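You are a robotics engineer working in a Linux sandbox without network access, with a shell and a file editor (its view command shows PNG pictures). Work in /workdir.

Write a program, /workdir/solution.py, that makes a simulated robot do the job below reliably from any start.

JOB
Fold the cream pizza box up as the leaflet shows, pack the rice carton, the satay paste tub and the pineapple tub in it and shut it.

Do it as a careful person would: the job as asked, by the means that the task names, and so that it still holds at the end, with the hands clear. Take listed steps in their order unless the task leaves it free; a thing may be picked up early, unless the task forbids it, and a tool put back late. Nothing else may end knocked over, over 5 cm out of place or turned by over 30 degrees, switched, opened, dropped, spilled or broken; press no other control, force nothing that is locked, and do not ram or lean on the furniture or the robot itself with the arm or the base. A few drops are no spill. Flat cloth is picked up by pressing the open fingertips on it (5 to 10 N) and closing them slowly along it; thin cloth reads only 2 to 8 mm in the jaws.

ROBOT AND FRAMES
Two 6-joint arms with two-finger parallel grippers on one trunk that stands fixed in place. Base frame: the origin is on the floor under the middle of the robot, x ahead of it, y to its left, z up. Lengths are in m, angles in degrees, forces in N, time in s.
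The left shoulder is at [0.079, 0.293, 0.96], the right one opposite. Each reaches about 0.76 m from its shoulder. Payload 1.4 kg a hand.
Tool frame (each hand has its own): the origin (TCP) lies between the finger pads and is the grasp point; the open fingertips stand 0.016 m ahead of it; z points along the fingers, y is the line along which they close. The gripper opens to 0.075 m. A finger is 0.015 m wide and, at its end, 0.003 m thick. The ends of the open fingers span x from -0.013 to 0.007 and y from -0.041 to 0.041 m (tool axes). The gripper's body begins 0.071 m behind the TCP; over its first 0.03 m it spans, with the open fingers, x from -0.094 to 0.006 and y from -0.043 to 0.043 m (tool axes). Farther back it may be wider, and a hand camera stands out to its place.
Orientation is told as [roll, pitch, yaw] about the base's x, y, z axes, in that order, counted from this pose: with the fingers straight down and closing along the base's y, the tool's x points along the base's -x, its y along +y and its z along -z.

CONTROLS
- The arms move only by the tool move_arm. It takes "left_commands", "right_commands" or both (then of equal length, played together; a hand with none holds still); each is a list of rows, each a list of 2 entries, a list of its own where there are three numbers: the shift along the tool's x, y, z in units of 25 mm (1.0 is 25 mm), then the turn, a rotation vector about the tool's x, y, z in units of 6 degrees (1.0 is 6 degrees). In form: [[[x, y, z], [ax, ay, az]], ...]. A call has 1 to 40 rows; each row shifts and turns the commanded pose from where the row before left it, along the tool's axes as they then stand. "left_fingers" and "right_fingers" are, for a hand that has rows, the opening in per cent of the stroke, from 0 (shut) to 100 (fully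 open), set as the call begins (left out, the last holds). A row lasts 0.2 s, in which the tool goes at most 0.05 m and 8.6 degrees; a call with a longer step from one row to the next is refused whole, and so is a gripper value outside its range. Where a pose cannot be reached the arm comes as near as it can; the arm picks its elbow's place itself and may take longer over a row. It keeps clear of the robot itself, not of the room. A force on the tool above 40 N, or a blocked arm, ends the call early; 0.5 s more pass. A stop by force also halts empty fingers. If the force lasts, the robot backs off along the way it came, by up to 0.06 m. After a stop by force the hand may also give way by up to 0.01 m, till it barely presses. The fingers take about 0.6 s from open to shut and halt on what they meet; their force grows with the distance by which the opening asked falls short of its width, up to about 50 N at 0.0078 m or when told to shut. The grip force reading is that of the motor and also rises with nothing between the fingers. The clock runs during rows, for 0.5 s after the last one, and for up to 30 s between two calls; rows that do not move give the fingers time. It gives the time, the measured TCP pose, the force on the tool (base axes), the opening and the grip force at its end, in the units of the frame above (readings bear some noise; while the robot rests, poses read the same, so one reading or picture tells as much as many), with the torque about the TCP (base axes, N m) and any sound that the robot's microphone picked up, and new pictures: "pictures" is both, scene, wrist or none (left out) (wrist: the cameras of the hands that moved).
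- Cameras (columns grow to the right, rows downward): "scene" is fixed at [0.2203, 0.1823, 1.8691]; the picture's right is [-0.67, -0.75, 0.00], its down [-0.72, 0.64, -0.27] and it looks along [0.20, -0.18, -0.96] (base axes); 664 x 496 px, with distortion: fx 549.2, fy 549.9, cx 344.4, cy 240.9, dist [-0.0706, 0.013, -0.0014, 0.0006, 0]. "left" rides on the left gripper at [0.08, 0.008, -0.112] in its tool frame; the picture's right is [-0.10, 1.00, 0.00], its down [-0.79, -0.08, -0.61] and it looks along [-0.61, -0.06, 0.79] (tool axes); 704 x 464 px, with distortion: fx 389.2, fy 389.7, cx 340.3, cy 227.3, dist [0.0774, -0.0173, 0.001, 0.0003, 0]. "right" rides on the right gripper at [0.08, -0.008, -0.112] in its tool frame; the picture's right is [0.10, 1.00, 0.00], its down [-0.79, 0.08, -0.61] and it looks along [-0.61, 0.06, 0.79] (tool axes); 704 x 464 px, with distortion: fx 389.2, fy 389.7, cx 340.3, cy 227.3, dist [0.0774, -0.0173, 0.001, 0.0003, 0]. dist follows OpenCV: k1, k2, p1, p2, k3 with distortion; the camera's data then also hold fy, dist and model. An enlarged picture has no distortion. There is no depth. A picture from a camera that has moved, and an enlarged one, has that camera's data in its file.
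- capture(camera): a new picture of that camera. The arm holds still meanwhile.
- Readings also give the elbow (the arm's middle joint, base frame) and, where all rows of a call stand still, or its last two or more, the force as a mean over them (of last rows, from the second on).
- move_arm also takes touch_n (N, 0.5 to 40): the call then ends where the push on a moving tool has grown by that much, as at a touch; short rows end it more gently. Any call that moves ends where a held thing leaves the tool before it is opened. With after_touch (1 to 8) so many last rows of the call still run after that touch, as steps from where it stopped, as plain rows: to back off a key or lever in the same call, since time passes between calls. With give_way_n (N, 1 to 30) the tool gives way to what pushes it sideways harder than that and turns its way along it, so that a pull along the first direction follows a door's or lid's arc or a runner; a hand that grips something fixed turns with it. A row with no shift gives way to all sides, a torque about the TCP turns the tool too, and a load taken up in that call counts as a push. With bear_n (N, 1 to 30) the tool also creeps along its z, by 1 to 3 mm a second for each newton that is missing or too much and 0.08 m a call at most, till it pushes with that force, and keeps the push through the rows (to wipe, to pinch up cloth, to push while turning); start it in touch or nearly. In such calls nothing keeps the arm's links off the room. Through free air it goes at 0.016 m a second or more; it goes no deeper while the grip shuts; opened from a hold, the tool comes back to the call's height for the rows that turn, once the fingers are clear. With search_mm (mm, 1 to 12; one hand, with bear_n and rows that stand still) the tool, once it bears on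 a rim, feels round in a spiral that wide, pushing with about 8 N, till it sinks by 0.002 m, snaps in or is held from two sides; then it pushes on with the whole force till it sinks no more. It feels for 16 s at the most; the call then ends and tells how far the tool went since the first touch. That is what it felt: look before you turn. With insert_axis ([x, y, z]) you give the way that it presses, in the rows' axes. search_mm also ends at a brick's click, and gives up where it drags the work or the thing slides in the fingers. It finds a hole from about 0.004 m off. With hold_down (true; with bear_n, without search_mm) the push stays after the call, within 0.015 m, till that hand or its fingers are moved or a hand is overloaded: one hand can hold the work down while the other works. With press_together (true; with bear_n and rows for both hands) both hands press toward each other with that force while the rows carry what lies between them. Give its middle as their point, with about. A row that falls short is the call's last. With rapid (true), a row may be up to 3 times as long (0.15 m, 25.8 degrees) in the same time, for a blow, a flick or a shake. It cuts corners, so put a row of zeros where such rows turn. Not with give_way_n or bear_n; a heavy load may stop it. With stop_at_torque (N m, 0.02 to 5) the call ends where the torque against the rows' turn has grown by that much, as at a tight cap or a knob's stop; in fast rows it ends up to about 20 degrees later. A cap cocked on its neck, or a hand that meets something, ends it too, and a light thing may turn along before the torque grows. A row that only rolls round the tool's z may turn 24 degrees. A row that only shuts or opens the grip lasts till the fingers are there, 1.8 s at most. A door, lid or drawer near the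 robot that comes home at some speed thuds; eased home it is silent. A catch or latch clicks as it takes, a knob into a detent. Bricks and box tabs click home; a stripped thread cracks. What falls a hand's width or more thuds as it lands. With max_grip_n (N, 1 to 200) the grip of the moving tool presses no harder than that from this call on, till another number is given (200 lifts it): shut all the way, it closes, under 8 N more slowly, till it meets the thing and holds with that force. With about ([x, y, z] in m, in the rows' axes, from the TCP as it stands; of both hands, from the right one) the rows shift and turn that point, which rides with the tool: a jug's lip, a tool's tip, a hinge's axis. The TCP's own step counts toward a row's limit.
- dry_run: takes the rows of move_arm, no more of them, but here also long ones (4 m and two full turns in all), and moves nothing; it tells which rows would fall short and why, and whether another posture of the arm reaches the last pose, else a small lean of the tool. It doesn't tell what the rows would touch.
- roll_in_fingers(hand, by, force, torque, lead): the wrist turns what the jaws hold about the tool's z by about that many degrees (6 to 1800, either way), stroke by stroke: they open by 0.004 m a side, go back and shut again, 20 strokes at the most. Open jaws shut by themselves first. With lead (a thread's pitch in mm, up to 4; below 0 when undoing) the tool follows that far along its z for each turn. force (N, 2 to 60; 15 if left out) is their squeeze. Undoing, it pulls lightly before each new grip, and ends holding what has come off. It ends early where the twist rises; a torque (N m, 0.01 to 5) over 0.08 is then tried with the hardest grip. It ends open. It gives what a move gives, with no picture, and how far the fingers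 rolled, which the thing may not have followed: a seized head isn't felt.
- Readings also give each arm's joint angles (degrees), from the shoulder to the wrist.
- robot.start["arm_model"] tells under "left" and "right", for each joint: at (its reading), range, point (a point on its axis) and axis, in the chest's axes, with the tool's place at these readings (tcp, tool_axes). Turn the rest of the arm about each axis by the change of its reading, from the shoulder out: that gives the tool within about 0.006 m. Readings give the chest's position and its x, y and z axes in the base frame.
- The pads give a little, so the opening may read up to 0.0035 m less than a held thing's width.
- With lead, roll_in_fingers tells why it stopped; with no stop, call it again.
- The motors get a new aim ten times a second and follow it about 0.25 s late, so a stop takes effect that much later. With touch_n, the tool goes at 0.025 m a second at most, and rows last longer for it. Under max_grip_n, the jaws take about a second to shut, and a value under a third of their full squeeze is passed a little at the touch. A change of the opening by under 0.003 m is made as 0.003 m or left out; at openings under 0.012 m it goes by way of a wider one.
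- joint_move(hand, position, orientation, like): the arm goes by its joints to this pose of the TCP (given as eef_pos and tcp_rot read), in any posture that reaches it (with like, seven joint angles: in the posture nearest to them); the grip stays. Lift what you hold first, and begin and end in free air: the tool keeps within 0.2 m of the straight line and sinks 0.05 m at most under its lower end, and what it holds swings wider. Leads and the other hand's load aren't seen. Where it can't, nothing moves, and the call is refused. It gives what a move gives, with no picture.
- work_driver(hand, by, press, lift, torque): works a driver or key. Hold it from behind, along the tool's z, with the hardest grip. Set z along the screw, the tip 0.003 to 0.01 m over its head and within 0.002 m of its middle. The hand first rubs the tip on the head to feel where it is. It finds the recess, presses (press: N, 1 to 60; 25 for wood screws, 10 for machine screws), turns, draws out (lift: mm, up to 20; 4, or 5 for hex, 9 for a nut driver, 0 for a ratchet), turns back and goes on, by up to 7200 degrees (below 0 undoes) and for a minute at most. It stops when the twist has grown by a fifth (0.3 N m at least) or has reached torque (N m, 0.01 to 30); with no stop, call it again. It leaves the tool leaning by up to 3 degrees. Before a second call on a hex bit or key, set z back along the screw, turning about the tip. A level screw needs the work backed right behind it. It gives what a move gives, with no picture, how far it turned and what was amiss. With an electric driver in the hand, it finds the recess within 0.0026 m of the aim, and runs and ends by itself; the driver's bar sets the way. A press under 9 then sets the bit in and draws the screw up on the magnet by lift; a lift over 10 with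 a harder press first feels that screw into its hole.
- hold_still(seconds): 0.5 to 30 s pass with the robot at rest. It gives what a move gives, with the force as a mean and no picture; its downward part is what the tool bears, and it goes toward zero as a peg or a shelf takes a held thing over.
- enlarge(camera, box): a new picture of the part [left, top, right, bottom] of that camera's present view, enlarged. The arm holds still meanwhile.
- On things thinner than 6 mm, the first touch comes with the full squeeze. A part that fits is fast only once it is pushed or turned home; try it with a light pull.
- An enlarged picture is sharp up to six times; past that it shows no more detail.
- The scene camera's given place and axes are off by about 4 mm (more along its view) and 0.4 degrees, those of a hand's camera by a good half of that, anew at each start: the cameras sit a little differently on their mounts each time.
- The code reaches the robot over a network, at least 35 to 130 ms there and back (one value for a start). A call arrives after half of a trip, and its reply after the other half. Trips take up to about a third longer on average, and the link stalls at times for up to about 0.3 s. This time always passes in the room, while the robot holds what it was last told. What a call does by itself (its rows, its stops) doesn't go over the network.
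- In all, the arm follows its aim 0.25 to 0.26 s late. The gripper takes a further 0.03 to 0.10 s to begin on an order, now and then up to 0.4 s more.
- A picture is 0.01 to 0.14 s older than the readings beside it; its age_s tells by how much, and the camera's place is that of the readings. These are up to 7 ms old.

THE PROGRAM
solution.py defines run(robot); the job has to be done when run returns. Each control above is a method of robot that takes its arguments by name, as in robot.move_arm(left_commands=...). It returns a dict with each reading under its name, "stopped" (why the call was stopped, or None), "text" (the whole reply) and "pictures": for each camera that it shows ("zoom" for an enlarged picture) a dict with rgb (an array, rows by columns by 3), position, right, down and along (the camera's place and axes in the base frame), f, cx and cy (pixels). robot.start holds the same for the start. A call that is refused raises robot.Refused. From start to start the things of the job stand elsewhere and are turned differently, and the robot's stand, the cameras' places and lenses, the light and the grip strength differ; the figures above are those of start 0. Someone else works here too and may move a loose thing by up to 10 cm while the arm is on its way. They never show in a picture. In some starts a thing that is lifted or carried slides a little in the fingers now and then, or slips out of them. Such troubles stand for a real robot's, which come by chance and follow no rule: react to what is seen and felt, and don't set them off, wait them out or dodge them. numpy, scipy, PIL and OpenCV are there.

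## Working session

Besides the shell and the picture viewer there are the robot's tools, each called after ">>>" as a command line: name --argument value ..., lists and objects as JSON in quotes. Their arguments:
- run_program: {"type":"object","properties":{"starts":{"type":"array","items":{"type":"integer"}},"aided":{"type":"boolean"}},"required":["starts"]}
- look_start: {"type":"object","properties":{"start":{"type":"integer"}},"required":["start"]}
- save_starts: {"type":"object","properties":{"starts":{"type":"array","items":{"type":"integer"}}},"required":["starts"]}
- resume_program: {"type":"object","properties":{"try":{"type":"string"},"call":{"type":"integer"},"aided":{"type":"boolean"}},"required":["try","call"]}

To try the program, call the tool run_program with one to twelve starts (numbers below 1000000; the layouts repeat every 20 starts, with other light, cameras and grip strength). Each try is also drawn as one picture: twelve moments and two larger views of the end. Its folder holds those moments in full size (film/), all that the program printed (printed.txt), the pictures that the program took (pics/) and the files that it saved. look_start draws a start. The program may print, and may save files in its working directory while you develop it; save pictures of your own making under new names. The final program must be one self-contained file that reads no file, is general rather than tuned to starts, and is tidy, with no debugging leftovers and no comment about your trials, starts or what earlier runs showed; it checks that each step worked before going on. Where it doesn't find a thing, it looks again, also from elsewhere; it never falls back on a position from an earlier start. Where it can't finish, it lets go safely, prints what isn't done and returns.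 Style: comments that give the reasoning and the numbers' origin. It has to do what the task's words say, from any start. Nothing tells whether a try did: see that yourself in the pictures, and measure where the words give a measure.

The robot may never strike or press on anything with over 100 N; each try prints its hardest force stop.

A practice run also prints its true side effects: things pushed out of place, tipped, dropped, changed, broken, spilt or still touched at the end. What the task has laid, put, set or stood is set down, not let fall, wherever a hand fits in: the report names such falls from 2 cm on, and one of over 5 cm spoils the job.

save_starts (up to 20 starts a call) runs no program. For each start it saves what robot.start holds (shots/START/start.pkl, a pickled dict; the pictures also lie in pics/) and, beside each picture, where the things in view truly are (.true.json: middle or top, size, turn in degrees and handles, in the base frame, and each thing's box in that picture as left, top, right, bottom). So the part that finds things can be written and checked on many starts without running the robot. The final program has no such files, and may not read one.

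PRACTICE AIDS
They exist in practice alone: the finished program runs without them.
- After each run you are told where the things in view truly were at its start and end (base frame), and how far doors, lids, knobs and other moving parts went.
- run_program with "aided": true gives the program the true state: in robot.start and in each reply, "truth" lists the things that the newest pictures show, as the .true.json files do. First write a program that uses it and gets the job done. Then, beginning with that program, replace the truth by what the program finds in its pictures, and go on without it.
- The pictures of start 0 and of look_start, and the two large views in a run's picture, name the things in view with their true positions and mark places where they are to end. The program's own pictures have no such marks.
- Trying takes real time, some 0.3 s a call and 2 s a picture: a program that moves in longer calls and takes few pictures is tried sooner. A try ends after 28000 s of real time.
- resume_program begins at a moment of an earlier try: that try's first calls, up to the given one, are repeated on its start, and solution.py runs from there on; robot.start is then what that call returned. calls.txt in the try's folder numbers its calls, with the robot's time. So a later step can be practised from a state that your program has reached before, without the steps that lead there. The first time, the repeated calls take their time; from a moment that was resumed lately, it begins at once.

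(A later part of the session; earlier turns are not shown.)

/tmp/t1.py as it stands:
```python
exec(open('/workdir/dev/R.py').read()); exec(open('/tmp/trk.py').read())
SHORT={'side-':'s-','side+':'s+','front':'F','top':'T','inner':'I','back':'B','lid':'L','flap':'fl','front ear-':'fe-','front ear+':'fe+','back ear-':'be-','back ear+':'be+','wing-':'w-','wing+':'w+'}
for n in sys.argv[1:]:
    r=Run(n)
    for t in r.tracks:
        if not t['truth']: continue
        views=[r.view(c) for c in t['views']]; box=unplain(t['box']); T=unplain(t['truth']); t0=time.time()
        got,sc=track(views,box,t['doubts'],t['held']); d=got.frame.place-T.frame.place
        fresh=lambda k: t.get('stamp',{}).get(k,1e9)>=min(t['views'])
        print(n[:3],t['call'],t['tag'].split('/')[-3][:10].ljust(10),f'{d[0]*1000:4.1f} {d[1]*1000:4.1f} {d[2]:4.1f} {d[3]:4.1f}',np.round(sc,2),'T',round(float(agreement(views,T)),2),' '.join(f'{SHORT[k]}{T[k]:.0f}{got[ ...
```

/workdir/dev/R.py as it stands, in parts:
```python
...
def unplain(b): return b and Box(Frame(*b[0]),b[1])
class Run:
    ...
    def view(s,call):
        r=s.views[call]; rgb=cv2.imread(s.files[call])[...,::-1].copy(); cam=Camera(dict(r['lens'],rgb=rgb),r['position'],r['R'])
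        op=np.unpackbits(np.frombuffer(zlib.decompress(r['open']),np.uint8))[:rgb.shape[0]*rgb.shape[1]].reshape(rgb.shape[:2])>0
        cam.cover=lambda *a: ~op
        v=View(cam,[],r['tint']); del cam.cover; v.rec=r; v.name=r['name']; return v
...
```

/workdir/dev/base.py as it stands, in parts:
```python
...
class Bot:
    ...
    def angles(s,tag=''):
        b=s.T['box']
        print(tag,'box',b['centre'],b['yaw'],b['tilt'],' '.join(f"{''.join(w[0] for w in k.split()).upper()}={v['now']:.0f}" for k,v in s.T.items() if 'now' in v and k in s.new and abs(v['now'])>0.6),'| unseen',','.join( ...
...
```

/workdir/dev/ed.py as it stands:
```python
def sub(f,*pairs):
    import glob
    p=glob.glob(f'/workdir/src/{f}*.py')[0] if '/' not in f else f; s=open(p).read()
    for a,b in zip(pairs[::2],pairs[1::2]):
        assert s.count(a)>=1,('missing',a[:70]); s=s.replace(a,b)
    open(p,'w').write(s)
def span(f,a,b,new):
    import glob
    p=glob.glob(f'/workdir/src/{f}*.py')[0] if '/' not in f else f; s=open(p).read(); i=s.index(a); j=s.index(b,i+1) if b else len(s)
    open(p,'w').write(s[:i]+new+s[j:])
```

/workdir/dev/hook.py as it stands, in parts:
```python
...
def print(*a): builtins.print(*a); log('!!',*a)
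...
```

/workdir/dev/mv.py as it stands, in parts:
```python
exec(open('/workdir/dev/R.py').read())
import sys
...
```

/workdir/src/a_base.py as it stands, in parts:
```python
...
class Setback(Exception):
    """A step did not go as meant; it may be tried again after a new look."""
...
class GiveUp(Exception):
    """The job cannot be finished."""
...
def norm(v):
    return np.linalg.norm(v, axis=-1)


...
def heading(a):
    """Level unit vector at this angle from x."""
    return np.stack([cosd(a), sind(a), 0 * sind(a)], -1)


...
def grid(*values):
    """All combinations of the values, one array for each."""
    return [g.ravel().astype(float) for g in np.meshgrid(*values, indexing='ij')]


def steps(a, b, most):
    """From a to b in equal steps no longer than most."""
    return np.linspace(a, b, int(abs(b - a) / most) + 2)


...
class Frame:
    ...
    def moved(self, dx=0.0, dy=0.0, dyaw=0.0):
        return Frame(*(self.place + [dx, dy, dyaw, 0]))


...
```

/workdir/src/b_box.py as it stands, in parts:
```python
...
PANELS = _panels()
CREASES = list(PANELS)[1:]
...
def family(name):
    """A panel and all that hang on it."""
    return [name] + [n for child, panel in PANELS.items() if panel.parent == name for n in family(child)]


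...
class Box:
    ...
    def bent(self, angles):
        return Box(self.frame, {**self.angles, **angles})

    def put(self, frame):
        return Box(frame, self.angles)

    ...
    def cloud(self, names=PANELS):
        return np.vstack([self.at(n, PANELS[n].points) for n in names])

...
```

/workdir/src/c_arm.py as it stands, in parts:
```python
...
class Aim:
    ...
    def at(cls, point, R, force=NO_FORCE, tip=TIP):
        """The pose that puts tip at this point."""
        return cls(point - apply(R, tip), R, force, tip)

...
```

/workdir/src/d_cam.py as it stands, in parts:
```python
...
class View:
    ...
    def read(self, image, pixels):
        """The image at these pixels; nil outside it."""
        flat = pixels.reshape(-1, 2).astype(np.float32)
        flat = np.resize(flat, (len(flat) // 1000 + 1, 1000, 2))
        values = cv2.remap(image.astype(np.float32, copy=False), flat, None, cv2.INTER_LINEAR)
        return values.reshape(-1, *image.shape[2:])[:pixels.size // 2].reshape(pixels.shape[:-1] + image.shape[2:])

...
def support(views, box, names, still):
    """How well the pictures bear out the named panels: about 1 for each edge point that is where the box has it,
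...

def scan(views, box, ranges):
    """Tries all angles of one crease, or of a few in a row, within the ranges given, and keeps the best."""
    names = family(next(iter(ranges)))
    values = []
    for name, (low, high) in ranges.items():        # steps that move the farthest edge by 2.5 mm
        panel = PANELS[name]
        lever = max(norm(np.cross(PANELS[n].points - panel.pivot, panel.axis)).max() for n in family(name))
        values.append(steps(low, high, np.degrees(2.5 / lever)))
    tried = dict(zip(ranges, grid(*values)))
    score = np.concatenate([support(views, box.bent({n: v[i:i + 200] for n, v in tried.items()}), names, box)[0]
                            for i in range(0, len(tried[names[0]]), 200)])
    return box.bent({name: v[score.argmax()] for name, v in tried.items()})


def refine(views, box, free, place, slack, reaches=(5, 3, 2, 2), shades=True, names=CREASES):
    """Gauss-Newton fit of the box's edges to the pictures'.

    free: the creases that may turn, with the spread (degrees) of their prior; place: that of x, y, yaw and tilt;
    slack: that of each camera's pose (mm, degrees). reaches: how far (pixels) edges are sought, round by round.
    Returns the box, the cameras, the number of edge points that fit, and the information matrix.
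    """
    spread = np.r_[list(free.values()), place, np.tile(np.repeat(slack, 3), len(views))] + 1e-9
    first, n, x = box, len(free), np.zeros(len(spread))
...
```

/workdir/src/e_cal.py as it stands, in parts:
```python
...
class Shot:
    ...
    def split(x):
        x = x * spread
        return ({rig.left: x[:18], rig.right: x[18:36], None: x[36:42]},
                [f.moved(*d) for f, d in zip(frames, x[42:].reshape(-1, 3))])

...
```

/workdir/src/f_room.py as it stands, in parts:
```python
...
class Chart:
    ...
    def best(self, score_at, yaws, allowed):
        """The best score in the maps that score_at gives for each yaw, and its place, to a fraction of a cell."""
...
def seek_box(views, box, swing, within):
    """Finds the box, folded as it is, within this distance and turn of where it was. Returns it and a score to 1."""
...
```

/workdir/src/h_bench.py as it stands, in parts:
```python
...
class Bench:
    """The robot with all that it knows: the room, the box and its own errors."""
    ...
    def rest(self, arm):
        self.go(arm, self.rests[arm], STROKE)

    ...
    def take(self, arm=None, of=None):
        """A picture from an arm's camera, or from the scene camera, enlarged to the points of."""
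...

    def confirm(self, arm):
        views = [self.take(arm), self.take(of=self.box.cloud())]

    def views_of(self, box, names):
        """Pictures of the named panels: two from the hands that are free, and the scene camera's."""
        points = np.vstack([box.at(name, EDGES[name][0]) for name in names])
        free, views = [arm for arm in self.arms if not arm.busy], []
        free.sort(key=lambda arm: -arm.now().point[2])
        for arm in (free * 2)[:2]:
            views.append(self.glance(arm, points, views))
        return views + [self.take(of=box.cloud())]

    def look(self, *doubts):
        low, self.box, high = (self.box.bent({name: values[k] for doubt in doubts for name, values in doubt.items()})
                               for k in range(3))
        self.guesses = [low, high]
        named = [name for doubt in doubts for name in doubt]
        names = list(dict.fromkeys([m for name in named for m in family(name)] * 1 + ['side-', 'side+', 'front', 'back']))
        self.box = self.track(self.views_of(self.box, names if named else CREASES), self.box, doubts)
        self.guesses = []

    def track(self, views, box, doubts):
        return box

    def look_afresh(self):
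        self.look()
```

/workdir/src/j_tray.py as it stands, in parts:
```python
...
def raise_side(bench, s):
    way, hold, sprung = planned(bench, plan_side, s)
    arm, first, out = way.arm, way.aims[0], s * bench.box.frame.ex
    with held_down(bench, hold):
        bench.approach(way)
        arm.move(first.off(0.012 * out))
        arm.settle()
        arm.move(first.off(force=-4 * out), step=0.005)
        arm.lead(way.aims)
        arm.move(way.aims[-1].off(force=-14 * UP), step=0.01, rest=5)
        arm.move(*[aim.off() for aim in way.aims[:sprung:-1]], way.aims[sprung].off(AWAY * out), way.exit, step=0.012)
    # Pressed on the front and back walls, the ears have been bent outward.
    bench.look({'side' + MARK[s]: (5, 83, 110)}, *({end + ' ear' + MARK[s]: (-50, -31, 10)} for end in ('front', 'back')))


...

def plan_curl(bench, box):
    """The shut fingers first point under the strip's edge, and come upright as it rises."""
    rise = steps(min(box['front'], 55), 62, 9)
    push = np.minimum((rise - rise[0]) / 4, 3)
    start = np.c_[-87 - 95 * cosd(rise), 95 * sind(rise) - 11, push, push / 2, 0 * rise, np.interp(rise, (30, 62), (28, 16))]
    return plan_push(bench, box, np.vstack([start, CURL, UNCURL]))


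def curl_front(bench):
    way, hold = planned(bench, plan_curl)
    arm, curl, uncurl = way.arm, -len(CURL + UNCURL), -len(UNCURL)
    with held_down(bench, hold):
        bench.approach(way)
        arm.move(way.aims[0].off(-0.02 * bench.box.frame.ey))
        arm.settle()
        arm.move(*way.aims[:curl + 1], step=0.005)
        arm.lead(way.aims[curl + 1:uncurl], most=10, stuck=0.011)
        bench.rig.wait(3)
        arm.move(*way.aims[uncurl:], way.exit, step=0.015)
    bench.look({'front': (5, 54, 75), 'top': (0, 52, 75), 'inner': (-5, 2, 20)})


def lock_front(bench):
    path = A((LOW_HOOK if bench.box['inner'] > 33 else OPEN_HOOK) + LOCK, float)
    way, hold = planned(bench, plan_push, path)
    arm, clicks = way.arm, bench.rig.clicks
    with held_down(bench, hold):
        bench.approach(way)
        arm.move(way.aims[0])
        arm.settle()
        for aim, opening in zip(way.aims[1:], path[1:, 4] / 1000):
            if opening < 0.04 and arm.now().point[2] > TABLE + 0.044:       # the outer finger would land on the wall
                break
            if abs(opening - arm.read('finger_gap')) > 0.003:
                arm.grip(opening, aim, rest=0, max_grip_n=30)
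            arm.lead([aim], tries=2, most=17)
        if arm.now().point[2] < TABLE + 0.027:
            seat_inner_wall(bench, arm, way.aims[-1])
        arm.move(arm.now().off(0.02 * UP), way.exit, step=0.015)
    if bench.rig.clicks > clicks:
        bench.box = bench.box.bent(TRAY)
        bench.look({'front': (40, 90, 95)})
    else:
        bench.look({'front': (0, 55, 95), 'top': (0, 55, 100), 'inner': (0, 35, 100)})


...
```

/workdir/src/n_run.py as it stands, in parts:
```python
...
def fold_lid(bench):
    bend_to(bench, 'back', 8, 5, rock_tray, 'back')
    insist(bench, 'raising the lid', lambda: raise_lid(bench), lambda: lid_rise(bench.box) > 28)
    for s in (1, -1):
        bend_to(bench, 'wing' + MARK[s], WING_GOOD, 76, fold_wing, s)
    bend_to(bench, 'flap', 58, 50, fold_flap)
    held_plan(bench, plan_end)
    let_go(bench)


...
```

View /workdir/v/g.png

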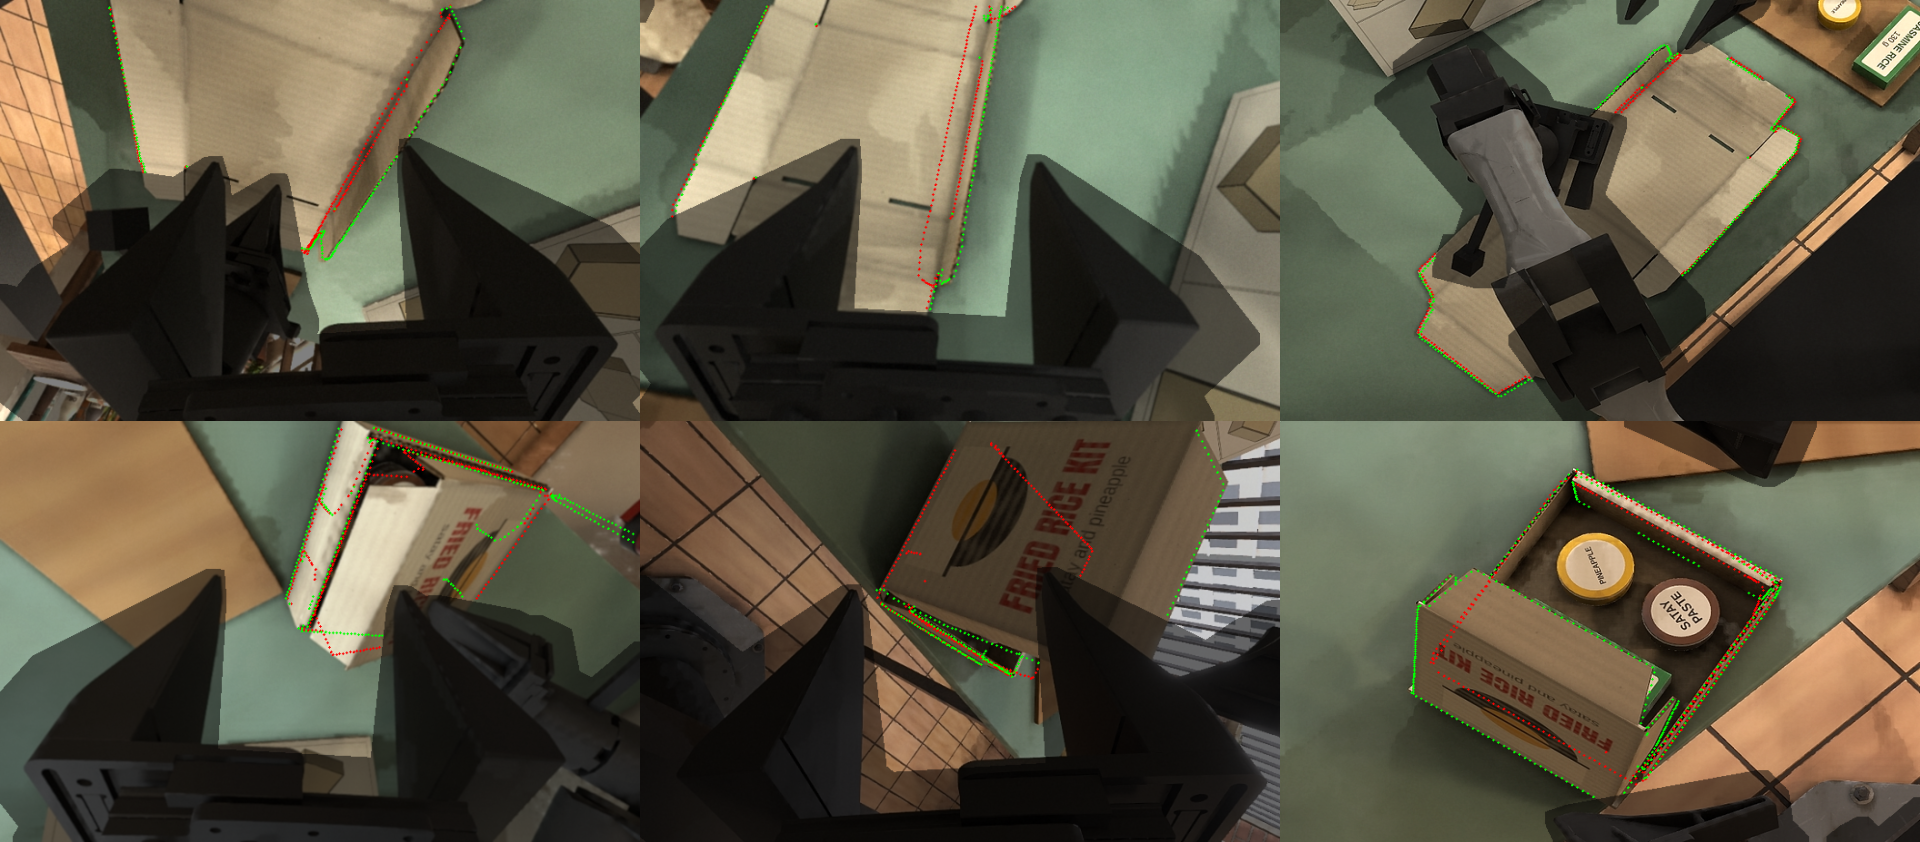

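```bash
cd /workdir; python3 - <<'E'
import sys; sys.path.insert(0,'dev')
from ed import *
span('d_','def scan(','def refine(','''def agreement(views, box, names=CREASES):
    """The share of these panels' edges in sight that the pictures show; too few of them tell nothing against it."""
    score, count = support(views, box, names, box)
    return (score + 3) / (count + 10) + 0.35


def scan(views, box, ranges, without=()):
    """Tries all angles of one crease, or of two in a row, within the ranges given, and keeps the best. Where the
    pictures leave it open, those that the box has now are preferred. The panels in without are not looked at."""
    names, values = [n for n in family(next(iter(ranges))) if n not in without], []
    for name, (low, high) in ranges.items():        # steps that move the farthest edge by 2.5 mm for each crease
        panel = PANELS[name]
        lever = max(norm(np.cross(PANELS[n].points - panel.pivot, panel.axis)).max() for n in family(name))
        values.append(steps(low, high, np.degrees((1.5 + len(ranges)) / lever)))
    tried = dict(zip(ranges, grid(*values)))
    score = np.concatenate([support(views, box.bent({n: v[i:i + 200] for n, v in tried.items()}), names, box)[0]
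                            for i in range(0, len(tried[names[0]]), 200)])
    score += sum(5 * np.exp(-((v - box[name]) / 12) ** 2) for name, v in tried.items())
    return box.bent({name: v[score.argmax()] for name, v in tried.items()})


''')
s=open('src/d_cam.py').read()
open('src/d_cam.py','w').write(s+'''

# All that the creases can do. The front wall's two upper ones are 7 mm apart, so that only their sum shows.
RANGES = [{name: (-5, 110)} for name in ('side-', 'side+')] + \\
    [{name: (-45, 125)} for name in CREASES if 'ear' in name] + \\
    [{'front': (-3, 95), 'inner': (-50, 125)}, {'back': (-3, 93), 'lid': (-5, 97)}] + \\
    [{name: (-15, 125)} for name in ('wing-', 'wing+', 'flap')]


def fit_box(views, box, ranges):
    """The box fitted to the pictures: first its place, by the panels that have not been bent, then the others."""
    tilt, open_ones = 2 * bool(box.frame.place[3]), [family(next(iter(each))) for each in ranges]
    sure = [name for name in CREASES if not any(name in names for names in open_ones)]
    box = refine(views, box, {}, (0.01, 0.01, 3, tilt), (0.5, 0.1), (12, 8, 5, 3), names=sure)[0]
    for k, each in enumerate(ranges):
        box = scan(views, box, each, sum(open_ones[k + 1:], []))
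    return refine(views, box, dict.fromkeys(CREASES, 4), (0.003, 0.003, 1, tilt), (1.2, 0.25))[0]


def mended(views, box):
    """The box with any panel that the pictures do not bear out put where they have it."""
    for ranges in RANGES:
        names = family(next(iter(ranges)))
        if agreement(views, box, names) < 0.4:
            other = fit_box(views, scan(views, box, ranges), [])
            if support(views, other, CREASES, other)[0] > support(views, box, CREASES, box)[0] + 15:
                box = other
    return box
''')
sub('j_',"bench.look({'front': (5, 54, 75), 'top': (0, 52, 75), 'inner': (-5, 2, 20)})","bench.look({'front': (5, 54, 75), 'top': (-5, 52, 85)})",
"bench.look({'front': (0, 55, 95), 'top': (0, 55, 100), 'inner': (0, 35, 100)})","bench.look({'front': (0, 55, 95), 'inner': (-30, 35, 130)})",
"bench.box['inner'] > 33 else","hook(bench.box) > 88 else",
'''def plan_curl(bench, box):''','''def hook(box):
    """How far the inner wall is turned over against the front wall."""
    return box['top'] + box['inner']


def plan_curl(bench, box):''',
'''    # Pressed on the front and back walls, the ears have been bent outward.
''','''    # Pressed on the front and back walls, the ears may have been bent outward.
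''',"(-50, -31, 10)","(-45, -7, 10)")
E
cat > /tmp/trk.py <<'E'
def track(views, box, doubts, held):
    ranges=[{name: (low, high) for name, (low, _, high) in doubt.items()} for doubt in doubts]
    if len(ranges)==3 and 'ear' in list(ranges[1])[0]: box=box.bent({n:-7 for r in ranges[1:] for n in r})
    if ranges and len(ranges[0])==3: ranges=[{'front':ranges[0]['front'],**({'top':(-5,85)} if ranges[0]['inner'][0]<0 else {'inner':(-30,130)})}]
    starts=[box]
    if not held:
        far, s = seek_box(views, box, 24, 0.13)
        if norm(far.cloud() - box.cloud()).max() > 0.008: starts.append(far)
    fits=[fit_box(views,b,ranges) for b in starts]
    sc=[agreement(views,b) for b in fits]
    got=mended(views,fits[int(np.argmax(sc))])
    return got, sc+[agreement(views,got)]
E
(python3 /tmp/t1.py 089_start13 093 089_start18 078 074 > /tmp/o1.txt &  python3 /tmp/t1.py 089_start11 080 062_start14 065_start0 069 > /tmp/o2.txt; wait); cat > /tmp/flt.py <<'E'
import sys,re
n=0
for l in sys.stdin:
    w=l.split(); n+=1
    try: e=[abs(float(x)) for x in w[3:7]]
    except: print(l,end=''); continue
    big=[int(x) for x in re.findall(r'\d([+-]\d+)\??\s',l)]
    sc=float(re.search(r'([\d.]+)\s*\]',l).group(1))
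    if max(e[:2])>3.5 or e[2]>1.2 or any(abs(b)>7 for b in big) or sc<.6 or float(w[-1][:-1])>12: print(l,end='')
print(n,'looks')
E
cat /tmp/o1.txt /tmp/o2.txt | python3 /tmp/flt.py
```

```text
089 81 slide      -3.5  1.2 -0.3 -0.3 [0.53 0.53 0.56] T 0.47  9.5s
089 469 curl_front -4.1  0.5  0.1  0.0 [0.66 0.71 0.71] T 0.7 s-69+7 fe-90-5 1.6s
089 537 curl_front -0.9 -0.3 -0.1 -0.0 [0.78 0.78] T 0.68 F65-5 T1+9 1.1s
093 603 lock_front  1.2 -0.0  0.8 -0.0 [0.78 0.78] T 0.75 T75-17 I104+11 fe-90-7 1.7s
093 706 lock_front  0.2 -0.2  0.0 -0.0 [0.8 0.8] T 0.8 T81+11 I98-10 fe-90-6 fe+90-6 0.8s
093 749 raise_lid   1.1 -1.5  0.0 -0.0 [0.77 0.77] T 0.4 B91-56? 1.8s
089 169 tip_blank  32.5 -333.4 -119.2  2.7 [-0.24 -0.43 -0.08] T -0.03 F1-8? B1-4? L-1-4? s--5+18? be-0-28? s+26+82? 9.9s
089 180 look_afres -116.8 52.3 -8.9  0.7 [-0.2  -0.1   0.14] T -0.22 F1-4? I0-22? fe-2-41? fe+0+123? 2.2s
089 192 look_afres -77.0 55.9 -15.8 -0.5 [-0.26 -0.22 -0.12] T -0.26 F1-4? I0-32? fe-2-35? s+26+6? fe+0-45? 2.3s
089 203 look_afres -109.0 66.1 18.4 -4.7 [-0.15 -0.04 -0.03] T -0.15 F1-6? I0-27? fe-2-26? fe+0+6? 2.3s
078 559 lock_front -0.9  0.5  0.8 -0.0 [0.77 0.77] T 0.75 T83+7 I96-8 fe+90-4 0.7s
074 571 look_afres -0.7  0.9  0.4  0.0 [0.72 0.79 0.79] T 0.8 I20-8 0.8s
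074 723 lock_front -1.5  1.2  0.4  0.0 [0.78 0.78] T 0.74 T45+10 I35-12 1.5s
080 654 fold_wing   3.3  1.1  0.7 -0.3 [0.56 0.56] T 0.55 B34+4? 0.5s
080 685 fold_wing   4.9 -0.8  0.3 -0.5 [0.73 0.73] T 0.69  0.5s
080 840 shut        0.5  2.2 -0.0 -0.0 [0.63 0.53 0.66] T 0.62 B52+35 L52+30 fl53+42 fe-90-6 be-89-5 s+89+5 18.3s
062 369 slide      -0.3  0.7 -0.7  0.0 [0.65 0.65 0.65] T 0.71 fe+66+19 1.1s
069 570 roll_front  0.6  1.5  0.6  0.0 [0.39 0.71 0.71] T 0.76 T57-8 I2+39 2.5s
069 835 slide      -0.3  0.8 -0.1 -0.0 [0.15 0.72 0.72] T 0.73 be-71+13 1.0s
069 981 roll_front -0.0  1.1  0.4  0.4 [0.71 0.73 0.72] T 0.8 F9+86 T155-100 I23+105 fe-116-23 3.3s
117 looks
```

```bash
cd /workdir; dev/lg 089_start11 | cut -c1-200 | sed -n 3,16p; grep -h "confirm: truly" runs/*/log.txt | head; python3 - <<'E'
import sys; sys.path.insert(0,'dev')
from ed import *
span('h_','    def confirm(self, arm):','    def views_of','''    def confirm(self, arm):
        """Checks, just before a hand comes down, that the box still is where it was seen."""
        if not self.grip:
            seen = self.track([self.take(arm), self.take(of=self.box.cloud())], self.box, None)
            if norm(seen.cloud(['base']) - self.box.cloud(['base'])).max() > 0.007:
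                self.box = seen
                raise Setback('the box has been moved')

''')
s=open('src/h_bench.py').read()
s=s[:s.index('    def look(self, *doubts):')]+'''    def track(self, views, box, doubts):
        """The box as these views have it. With doubts None, only its place is in question."""
        ranges = [{name: (low, high) for name, (low, _, high) in doubt.items()} for doubt in doubts or ()]
        best, far = fit_box(views, box, ranges), box if self.grip else seek_box(views, box, 30, 0.13)[0]
        if norm(far.cloud() - best.cloud()).max() > 0.008 and not self.grip:
            other = fit_box(views, far, ranges)
            best = other if agreement(views, other) > max(agreement(views, best) + 0.04, 0.45) else best
        return best if doubts is None else mended(views, best)

    def look(self, *doubts):
        """Measures the box anew. A doubt gives, for a crease that has just been bent or for two in a row, the least,
        the expected and the greatest angle."""
        low, self.box, high = (self.box.bent({name: angles[k] for doubt in doubts for name, angles in doubt.items()})
                               for k in range(3))
        self.guesses = [low, high]
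        names = [member for doubt in doubts for member in family(next(iter(doubt)))]
        for least in (0.5, 0.45, 0.35):     # a true fit scores 0.55 to 0.95, a false one under 0.3
            views = self.views_of(self.box, names + ['side-', 'side+', 'front', 'back'] if names else CREASES)
            seen = self.track(views, self.box, doubts)
            if agreement(views, seen) > least:
                self.box, self.guesses = seen, []
                return
            self.search()
        raise GiveUp('finding the box')

    def search(self):
        """Finds the box roughly, anywhere near and however folded, in the scene camera's picture."""
        for arm in self.arms:
            if not arm.busy:
                with suppress(OutOfReach):
                    self.rest(arm)
        far = self.box if self.grip else seek_box([self.take()], self.box, 45, 0.2)[0]
        views = [self.take(of=np.vstack([self.box.cloud(), far.cloud()]))]
        seen = max((mended(views, fit_box(views, box, [])) for box in (self.box, far)),
                   key=lambda box: agreement(views, box))
        if agreement(views, seen) > 0.4:
            self.box = seen

    def look_afresh(self):
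        self.search()
        self.look()
'''
open('src/h_bench.py','w').write(s)
E
cat > /tmp/t3.py <<'E'
exec(open('/workdir/dev/R.py').read())
class B: grip=None
rng=np.random.default_rng(1)
for n in sys.argv[1:]:
    r=Run(n); out=[]
    for t in [x for x in r.recs if x['kind']=='confirm' and len(x['views'])==2 and x['truth']]:
        if 'fold_wing' in t['tag'] or 'fold_flap' in t['tag']: continue
        views=[r.view(c) for c in t['views']]; box=unplain(t['box'])
        d=lambda a,b: norm(a.cloud(['base'])-b.cloud(['base'])).max()*1000
        s=Bench.track(B,views,box,None); row=f'{t["call"]} {t["tag"].split("/")[1][:8]} stay {d(s,box):.1f} a{agreement(views,s):.2f} |'
        for dist in (.012,.025,.05,.1):
            m=box.put(box.frame.moved(*heading(rng.random()*360)[:2]*dist,rng.normal()*4)); s=Bench.track(B,views,m,None)
            row+=f' {d(s,m):.0f}/{d(s,box):.0f}'
        print(row,flush=True)
E
(python3 /tmp/t3.py 089_start13 093 > /tmp/o1.txt &  python3 /tmp/t3.py 089_start11 089_start18 > /tmp/o2.txt; wait); paste /tmp/o1.txt /tmp/o2.txt
```

```text
[35 61] calibrated 14 blank [0.494 0.038 6.291 0.] true [0.484 0.032 5. 0.]
[39 82] spot rice carton True [0.309 -0.281 92. 0.] true [0.309 -0.28 96.291 0.] [0.749, 0.779] 0
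[39 82] spot satay paste tub True [0.47 -0.259 0. 0.] true [0.481 -0.262 96.291 0.] [0.749, 0.782] 0
[39 82] spot pineapple tub False [0.395 -0.269 96. 0.] true [0.396 -0.271 96.291 0.] [0.749, 0.782] 0
[39 82] room edge [0.215 0.03 2. 0.] leaflet [0.679 -0.021 -10.5 0.] board [0.395 -0.269 96. 0.] [array([0.309, -0.28 , 96.291, 0.]), array([0.481, -0.262, 96.291, 0.]), array([0.396, -0.271, 96.291, 
[39 82] slide [0.39 0.055 -4. 0.]  -> 413,56,0
[61 111] slide [0.39 0.055 -4. 0.]  -> 397,55,-2
[105 187] calibrated 24 blank [0.397 0.056 -1.144 0.] true [0.387 0.051 -3. 0.]
[105 187] tip_blank 1
[120 224] ~ fold_tray/tip_blank/play None ['right short: row 15 (row 15: the arm would meet the other arm; short by 0.006 m and 0.0 degrees)']
[120 224] !! folding the side+: an arm fell short of its way
[120 224] back_off  -> 401,52,2 s+3
[131 241] tip_blank 1  -> 405,48,4 s+17
[154 282] tip_blank -1
41 bring stay 2.7 a0.95 | 20/3 35/3 53/3 103/3	43 bring stay 2.1 a0.97 | 15/3 35/2 52/2 106/2
63 bring stay 2.6 a0.94 | 16/3 31/3 49/3 102/3	65 bring stay 3.8 a0.51 | 11/4 27/4 51/4 105/4
106 tip_blan stay 0.8 a0.95 | 15/1 27/1 51/1 106/1	108 tip_blan stay 2.1 a0.96 | 12/2 25/2 53/2 108/2
130 tip_blan stay 1.7 a0.96 | 26/2 29/2 50/2 109/2	134 tip_blan stay 2.1 a0.96 | 26/2 26/2 53/2 108/2
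153 raise_si stay 1.7 a0.91 | 28/2 31/2 62/2 101/2	157 tip_blan stay 1.0 a0.96 | 27/1 31/1 61/1 102/1
211 raise_si stay 2.0 a0.81 | 17/2 32/2 50/2 102/2	184 raise_si stay 2.7 a0.97 | 18/3 31/3 49/3 102/3
275 fold_ear stay 1.2 a0.92 | 19/1 31/1 54/1 110/1	245 raise_si stay 5.3 a0.76 | 18/5 23/8 48/5 108/5
310 fold_ear stay 1.9 a0.87 | 14/2 27/2 53/2 108/2	313 fold_ear stay 4.2 a0.91 | 11/4 28/4 51/4 105/4
346 fold_ear stay 0.9 a0.90 | 16/1 30/1 52/1 102/1	349 fold_ear stay 4.5 a0.89 | 16/4 33/4 51/4 103/4
382 fold_ear stay 1.5 a0.83 | 17/2 31/1 63/2 106/2	384 fold_ear stay 2.2 a0.86 | 20/2 32/2 61/2 102/2
419 rock_tra stay 1.5 a0.88 | 12/2 35/1 54/1 101/1	421 fold_ear stay 2.2 a0.81 | 14/2 36/5 59/4 104/4
438 curl_fro stay 2.0 a0.83 | 16/2 29/2 53/2 117/2	444 fold_ear stay 2.1 a0.83 | 16/2 27/2 51/2 117/2
472 curl_fro stay 2.3 a0.74 | 10/2 26/2 57/2 104/2	466 fold_ear stay 2.5 a0.86 | 14/3 29/3 60/5 107/3
507 curl_fro stay 1.6 a0.83 | 15/2 38/1 51/1 102/1	488 fold_ear stay 2.6 a0.91 | 17/2 37/3 52/3 102/2
540 curl_fro stay 2.9 a0.77 | 17/3 28/3 54/3 105/3	44 bring stay 1.3 a0.82 | 17/1 25/1 55/1 106/1
439 curl_fro stay 2.0 a0.84 | 24/2 30/2 58/2 106/2	61 bring stay 5.5 a0.56 | 29/5 11/28 8/51 19/112
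500 lock_fro stay 2.7 a0.74 | 16/3 27/3 50/3 103/3	83 bring stay 3.2 a0.87 | 13/3 4/32 55/3 109/3
607 lock_fro stay 2.9 a0.78 | 21/3 33/3 17/59 103/3	125 tip_blan stay 1.8 a0.92 | 18/2 35/2 61/2 100/2
711 rock_tra stay 1.5 a0.83 | 15/2 29/2 60/2 103/2	148 tip_blan stay 1.5 a0.94 | 17/1 29/1 59/2 104/2
730 raise_li stay 1.1 a0.85 | 18/1 40/1 51/1 99/1	
913 pack stay 1.5 a0.74 | 12/2 28/2 56/2 102/2	
934 pack stay 1.5 a0.81 | 14/1 27/1 52/1 107/2	
956 pack stay 3.5 a0.62 | 22/3 38/3 56/6 122/3	
970 shut stay 1.7 a0.83 | 21/2 27/2 51/2 107/2	
```

```bash
cd /workdir; wc -l src/*.py dev/hook.py; cat src/n_run.py; cat dev/hook.py
```

```text
   301 src/a_base.py
   147 src/b_box.py
   205 src/c_arm.py
   238 src/d_cam.py
    83 src/e_cal.py
   182 src/f_room.py
   106 src/g_route.py
   287 src/h_bench.py
   158 src/i_ways.py
   277 src/j_tray.py
   132 src/k_place.py
   258 src/l_lid.py
   222 src/m_pack.py
   100 src/n_run.py
   142 dev/hook.py
  2838 total


# --------------------------------------------------------------------------------------------------------- the job

def back_off(bench):
    """Takes the push off both hands, sets down or opens what they hold, and lifts them clear."""
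    for arm in sorted(bench.arms, key=lambda arm: arm.busy):
        arm.trim, arm.busy = np.zeros(6), False
        now, gap = arm.now(), float(arm.read('finger_gap'))
        try:
            if arm is bench.carrier and gap > 0.02:
                arm.move(now.off(UP * (TABLE + 0.01 - now.point[2])), step=0.005, touch_n=6)
        except Setback:     # the touch that was wanted
            now = arm.now()
        for part in (lambda: arm.move(now, step=0.01), lambda: gap > 0.001 and arm.grip(gap + 0.015, max_grip_n=200),
                     lambda: arm.move(now.back(0.03), now.back(0.03).off(0.03 * UP), step=0.012)):
            try:
                part()
            except Setback:
                pass
    if bench.grip:
        bench.box = bench.box.put(Frame(*bench.box.frame.place[:3]))
    bench.grip = bench.carrier = None


def insist(bench, what, step, good, fair=None, tries=4):
    """Repeats a step, in other postures if there are any, till the pictures show it done well; in the end it is
    enough if it is done fairly."""
    for attempt in range(tries):
        for arm in bench.arms:
            arm.shunned, arm.used = arm.shunned + arm.used if attempt else [], []
        if good():
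            return
        try:
            step()
        except Setback as setback:
            print(f'{what}: {setback}')
            back_off(bench)
            bench.look_afresh()
    if not (fair or good)():
        raise GiveUp(what)


def bend_to(bench, crease, least, fair, step, *args):
    insist(bench, f'folding the {crease}', lambda: step(bench, *args), lambda: bench.box[crease] > least,
           lambda: bench.box[crease] > fair)


def get_bearings(bench):
    bench.find_blank()
    bench.find_room(bench.calibrate(6, True))


def lay_out(bench):
    bring(bench, next(places(bench, bench.box, FLAT_YAWS, spare=0.018))[0])
    bench.calibrate(4, False)


def fold_tray(bench):
    for s in (1, -1):
        bend_to(bench, 'side' + MARK[s], 11, 8, tip_blank, s)
    for s in (1, -1):
        bend_to(bench, 'side' + MARK[s], 72, 62, raise_side, s)
    for ear in ('front ear+', 'front ear-', 'back ear+', 'back ear-'):
        bend_to(bench, ear, 76, 66, fold_ear, ear)
    bend_to(bench, 'front', 15, 11, rock_tray, 'front')
    bend_to(bench, 'top', 42, 35, curl_front)
    insist(bench, 'locking the front wall', lambda: lock_front(bench),
           lambda: min(bench.box[name] for name in family('front')) > 78)


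def fold_lid(bench):
    bend_to(bench, 'back', 8, 5, rock_tray, 'back')
    insist(bench, 'raising the lid', lambda: raise_lid(bench), lambda: lid_rise(bench.box) > 28)
    for s in (1, -1):
        bend_to(bench, 'wing' + MARK[s], WING_GOOD, 76, fold_wing, s)
    bend_to(bench, 'flap', 58, 50, fold_flap)
    held_plan(bench, plan_end)
    let_go(bench)


def fill(bench):
    """A thing that has first to be dragged within reach waits till the others have made room."""
    for item in sorted(bench.room.items, key=lambda item: not in_reach(bench, item, item.frame)):
        insist(bench, f'packing the {item.name}', lambda: pack(bench, item), lambda: is_packed(bench, item))


def is_packed(bench, item):
    item.packed = bool(item.frame) and \
        abs(bench.box.frame.local(item.outline(item.frame, item.foot, (0,)))[:, :2]).max() < 79
    return item.packed


def close(bench):
    insist(bench, 'shutting the lid', lambda: shut(bench), lambda: bench.box['back'] + bench.box['lid'] > 174)
    for arm in bench.arms:
        bench.rest(arm)


STAGES = [get_bearings, lay_out, fold_tray, fold_lid, fill, close]


# ================================================================ development hook
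import pickle,builtins,time,inspect,traceback,io,zlib,base64,resource
TRUTH_NAME={'side-':'left side','side+':'right side','front':'front wall','top':'wall top','inner':'inner wall','back':'back wall','lid':'lid','flap':'lid flap',
 'front ear-':'left front ear','front ear+':'right front ear','back ear-':'left back ear','back ear+':'right back ear','wing-':'left lid wing','wing+':'right lid wing'}
SHORT={'side-':'s-','side+':'s+','front':'F','top':'T','inner':'I','back':'B','lid':'L','flap':'fl','front ear-':'fe-','front ear+':'fe+','back ear-':'be-','back ear+':'be+','wing-':'w-','wing+':'w+'}
np.set_printoptions(precision=3,suppress=True,linewidth=220)
def log(*a):
    with open('log.txt','a') as f: builtins.print(f'[{H.calls} {H.t:.0f}]',*a,file=f)
def print(*a): builtins.print(*a); log('!!',*a)
def where(): return '/'.join(f.function for f in inspect.stack(0)[::-1] if f.filename==inspect.currentframe().f_code.co_filename and f.function not in ('<lambda>','insist','bend_to','_play','move','run','_run','where','call','g','do_job','<listcomp>'))
class Hook:
    def __init__(s): s.calls=0; s.t=0; s.T={}; s.stamp={}; s.gauge=(np.eye(3),np.zeros(3)); s.stage=0; s.nviews=0; s.jump={}
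    def note(s,r):
        s.t=r.get('t',s.t); t=r.get('truth')
        if t:
            for x in (t['things'] if isinstance(t,dict) else t): s.T[x['name']]=x; s.stamp[x['name']]=s.calls
H=Hook()
class Proxy:
    def __init__(s,robot): s._r=robot; s.start=robot.start; s.Refused=robot.Refused; H.note(robot.start)
    def __getattr__(s,name):
        f=getattr(s._r,name)
        def call(**k):
            H.calls+=1
            r=f(**k); H.note(r)
            odd=[l for l in r.get('text','').splitlines() if l.startswith('heard') or 'short by' in l or 'out of reach' in l]
            if r.get('stopped') or odd: log('   ~',where(),r.get('stopped'),[o[:150] for o in odd])
            return r
        return call
def true_frame():
    b=H.T.get('cream pizza box')
    if not b: return None
    c,yaw,tilt=A(b['centre']),b['yaw'],b['tilt']
    P={n:A(H.T['cream pizza box '+TRUTH_NAME[n]]['pivot']) for n in ('side-','side+','front','back') if H.stamp.get('cream pizza box '+TRUTH_NAME[n],-9)>=H.stamp['cream pizza box']-0}
    if len(P)==4:
        u,v=P['side+']-P['side-'],P['back']-P['front']; y2=np.degrees(np.arctan2(u[1]-v[0],u[0]+v[1])); yaw+=np.clip((y2-yaw+180)%360-180,-.5,.5)
        tilt=np.degrees(np.arcsin(v[2]/norm(v))) if abs(v[2])>.0011 else 0
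    F=Frame(0,0,yaw,tilt); return Frame(*(c-F.at(0,0,1.5))[:2],yaw,tilt)
def gauged(F):
    R,o=H.gauge; return Frame(*(R@A([*F.place[:2],0])+o)[:2],F.place[2]+np.degrees(np.arctan2(R[1,0],R[0,0])),F.place[3])
def true_box():
    F=true_frame()
    return F and Box(gauged(F),{n:H.T.get('cream pizza box '+t,{}).get('now',0) for n,t in TRUTH_NAME.items()})
def true_item(name):
    t=H.T.get(name); return t and gauged(Frame(*t['centre'][:2],t['yaw']))
def show(box): return f"{box.frame.place} "+' '.join(f'{SHORT[n]}{box[n]:.0f}' for n in CREASES if abs(box[n])>=1.5)
def plain(box): return box and (box.frame.place,dict(box.angles))
def record(d):
    with open('rec.pkl','ab') as f: pickle.dump(d,f)
_take=Bench.take
def take(self,arm=None,of=None):
    v=_take(self,arm,of); v.call=H.calls; c=v.camera
    record(dict(kind='view',call=H.calls,name=arm.name if arm else 'scene' if of is None else 'zoom',lens={k:x for k,x in c.picture.items() if k!='rgb'},position=c.position,R=c.R,open=zlib.compress(np.packbits(v.open).tobytes()),tint=v.tint,tag=where(),box=plain(self.box),truth=plain(true_box()),q=v.shot.q,
        items={i.name:(true_item(i.name).place,H.T[i.name]['foot_top_z'],H.T[i.name]['tilt'],H.stamp[i.name]) for i in self.room.items if i.name in H.T}))
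    return v
Bench.take=take
_play=Rig._play
def play(self,poses,options):
    first={a.name:a.command for a in self.arms}; tag=where()
    try: return _play(self,poses,options)
    finally:
        call=H.calls; film=None
        if FILM and not tag.endswith('/go') and 'settle' not in tag and (FILM==1 or any(w in tag for w in FILM.split(','))):
            self.robot.capture(camera='scene'); film=plain(true_box()); B=true_box()
            log('     .',tag.split('/')[-1],*[f'{a.name[0]} aim {B.frame.local(a.aim.point).round()} now {B.frame.local(a.now().point).round()} F {(a.read("ft_force")@B.frame.R).round()}' for a in poses],show(B))
        record(dict(kind='move',call=call,tag=tag,first=first,poses={a.name:w for a,w in poses.items()},options=options,text=self.reply['text'] if 'short' in self.reply['text'] or self.reply['stopped'] else '',film=film,
            arms={a.name:dict(aim=a.aim.point,force=a.aim.force,now=a.now().point,q=a.joints(),ft=a.read('ft_force'),gap=a.read('finger_gap'),trim=a.trim) for a in self.arms}))
Rig._play=play
_cal=Bench.calibrate
def calibrate(self,count,rough):
    views=_cal(self,count,rough); F,G=true_frame(),self.box.frame
    if F:
        R=turn(UP,G.place[2]-F.place[2]); H.gauge=R,G.origin-R@F.origin
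    log('calibrated',len(self.sightings),'blank',G.place,'true',F and F.place); record(dict(kind='cal',call=H.calls,errors=[self.left.errors,self.right.errors,self.scene_errors],gauge=H.gauge,box=plain(self.box)))
    return views
Bench.calibrate=calibrate
_room=Bench.find_room
def find_room(self,views):
    _room(self,views); r=self.room; log('room edge',r.edge.place,'leaflet',r.leaflet.place,'board',r.board.place,[i.frame and i.frame.place for i in r.items],'true',[true_item(i.name) and true_item(i.name).place for i in r.items])
Bench.find_room=find_room
_spot=Bench.spot
def spot(self,item,view,*a):
    ok=_spot(self,item,view,*a); t=true_item(item.name); log('  spot',item.name,ok,item.frame and item.frame.place,'true',t and t.place,H.T.get(item.name,{}).get('foot_top_z'),H.T.get(item.name,{}).get('tilt'))
    if CHEAT and t: item.frame=t; return True
    return ok
Bench.spot=spot
_track=Bench.track
def track(self,views,box,doubts):
    T=true_box(); record(dict(kind='track',call=H.calls,views=[v.call for v in views],box=plain(box),doubts=doubts,truth=plain(T),tag=where(),held=bool(self.grip),stamp={n:H.stamp.get('cream pizza box '+t,-1) for n,t in TRUTH_NAME.items()}))
    if CHEAT: log('  true',show(T)); return T
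    t0=time.process_time(); got=_track(self,views,box,doubts)
    if T:
        d=got.frame.place-T.frame.place
        log('  true',show(T),f'| err {d[0]*1000:.1f} {d[1]*1000:.1f} {d[2]:.1f} {d[3]:.1f}',' '.join(f'{SHORT[n]}{got[n]-T[n]:+.0f}' for n in CREASES if abs(got[n]-T[n])>=3),f'cpu {time.process_time()-t0:.1f}')
    else: log('  seen',show(got))
    return got
Bench.track=track
_confirm=Bench.confirm
def confirm(self,arm):
    n=H.calls; before=self.box
    try: _confirm(self,arm)
    finally:
        T=true_box(); d=T and norm(T.frame.at(block((-80,80),(-80,80),(0,)))-before.frame.at(block((-80,80),(-80,80),(0,)))).max()
        record(dict(kind='confirm',call=H.calls,views=list(range(n+1,H.calls+1)),box=plain(before),truth=plain(T),tag=where()))
        if T and d>.004: log('  confirm: truly off by',round(d*1000))
    if CHEAT and T and d>.006: raise Setback('the box has been moved')
Bench.confirm=confirm
_find=Bench.find
def find(self,item):
    log('  find',item.name)
    if not CHEAT: return _find(self,item)
    self.take(); item.frame=true_item(item.name); item.foot=H.T[item.name]['foot_top_z'][0]
Bench.find=find
class Pk(pickle.Pickler):
    def persistent_id(s,o):
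        if isinstance(o,type) and globals().get(o.__name__) is o: return ('c',o.__name__)
        if isinstance(o,Proxy): return ('robot',)
        if isinstance(o,np.ndarray) and o.ndim==3 and o.dtype==np.uint8: return ('rgb',o.shape)
class Un(pickle.Unpickler):
    def persistent_load(s,i): return globals()[i[1]] if i[0]=='c' else s.robot if i[0]=='robot' else np.broadcast_to(np.uint8(0),i[1])
def save(bench):
    f=io.BytesIO(); Pk(f).dump((bench,H.__dict__)); record(dict(kind='state',call=H.calls,data=zlib.compress(f.getvalue())))
def timed(name):
    f=globals()[name]
    def g(bench,*a,**k):
        if name not in ('slide','carry','back_off','take_tray','let_go'): save(bench)
        return f(bench,*a,**k)
    globals()[name]=g
for nm in 'slide tip_blank raise_side fold_ear rock_tray curl_front lock_front raise_lid fold_wing fold_flap carry fetch pack shut back_off take_tray let_go'.split(): timed(nm)
def run(robot):
    robot=Proxy(robot); t0=time.time()
    if STATE:
        u=Un(io.BytesIO(zlib.decompress(base64.b64decode(STATE)))); u.robot=robot; bench,h=u.load(); H.__dict__.update(h); bench.rig.reply=robot.start; bench.__dict__.setdefault('guesses',[]); [a.__dict__.setdefault(k,[]) for a in bench.arms for k in ('used','shunned')]
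    else: bench=Bench(robot)
    try:
        for H.stage in range(H.stage,min(len(STAGES),UNTIL)):
            save(bench); log('STAGE',STAGES[H.stage].__name__); STAGES[H.stage](bench)
    except Exception:
        log(traceback.format_exc()[-1500:])
    log('END real',round(time.time()-t0),'cpu',round(time.process_time()),'mem',resource.getrusage(0).ru_maxrss//1000,'true',true_box() and show(true_box()))
```

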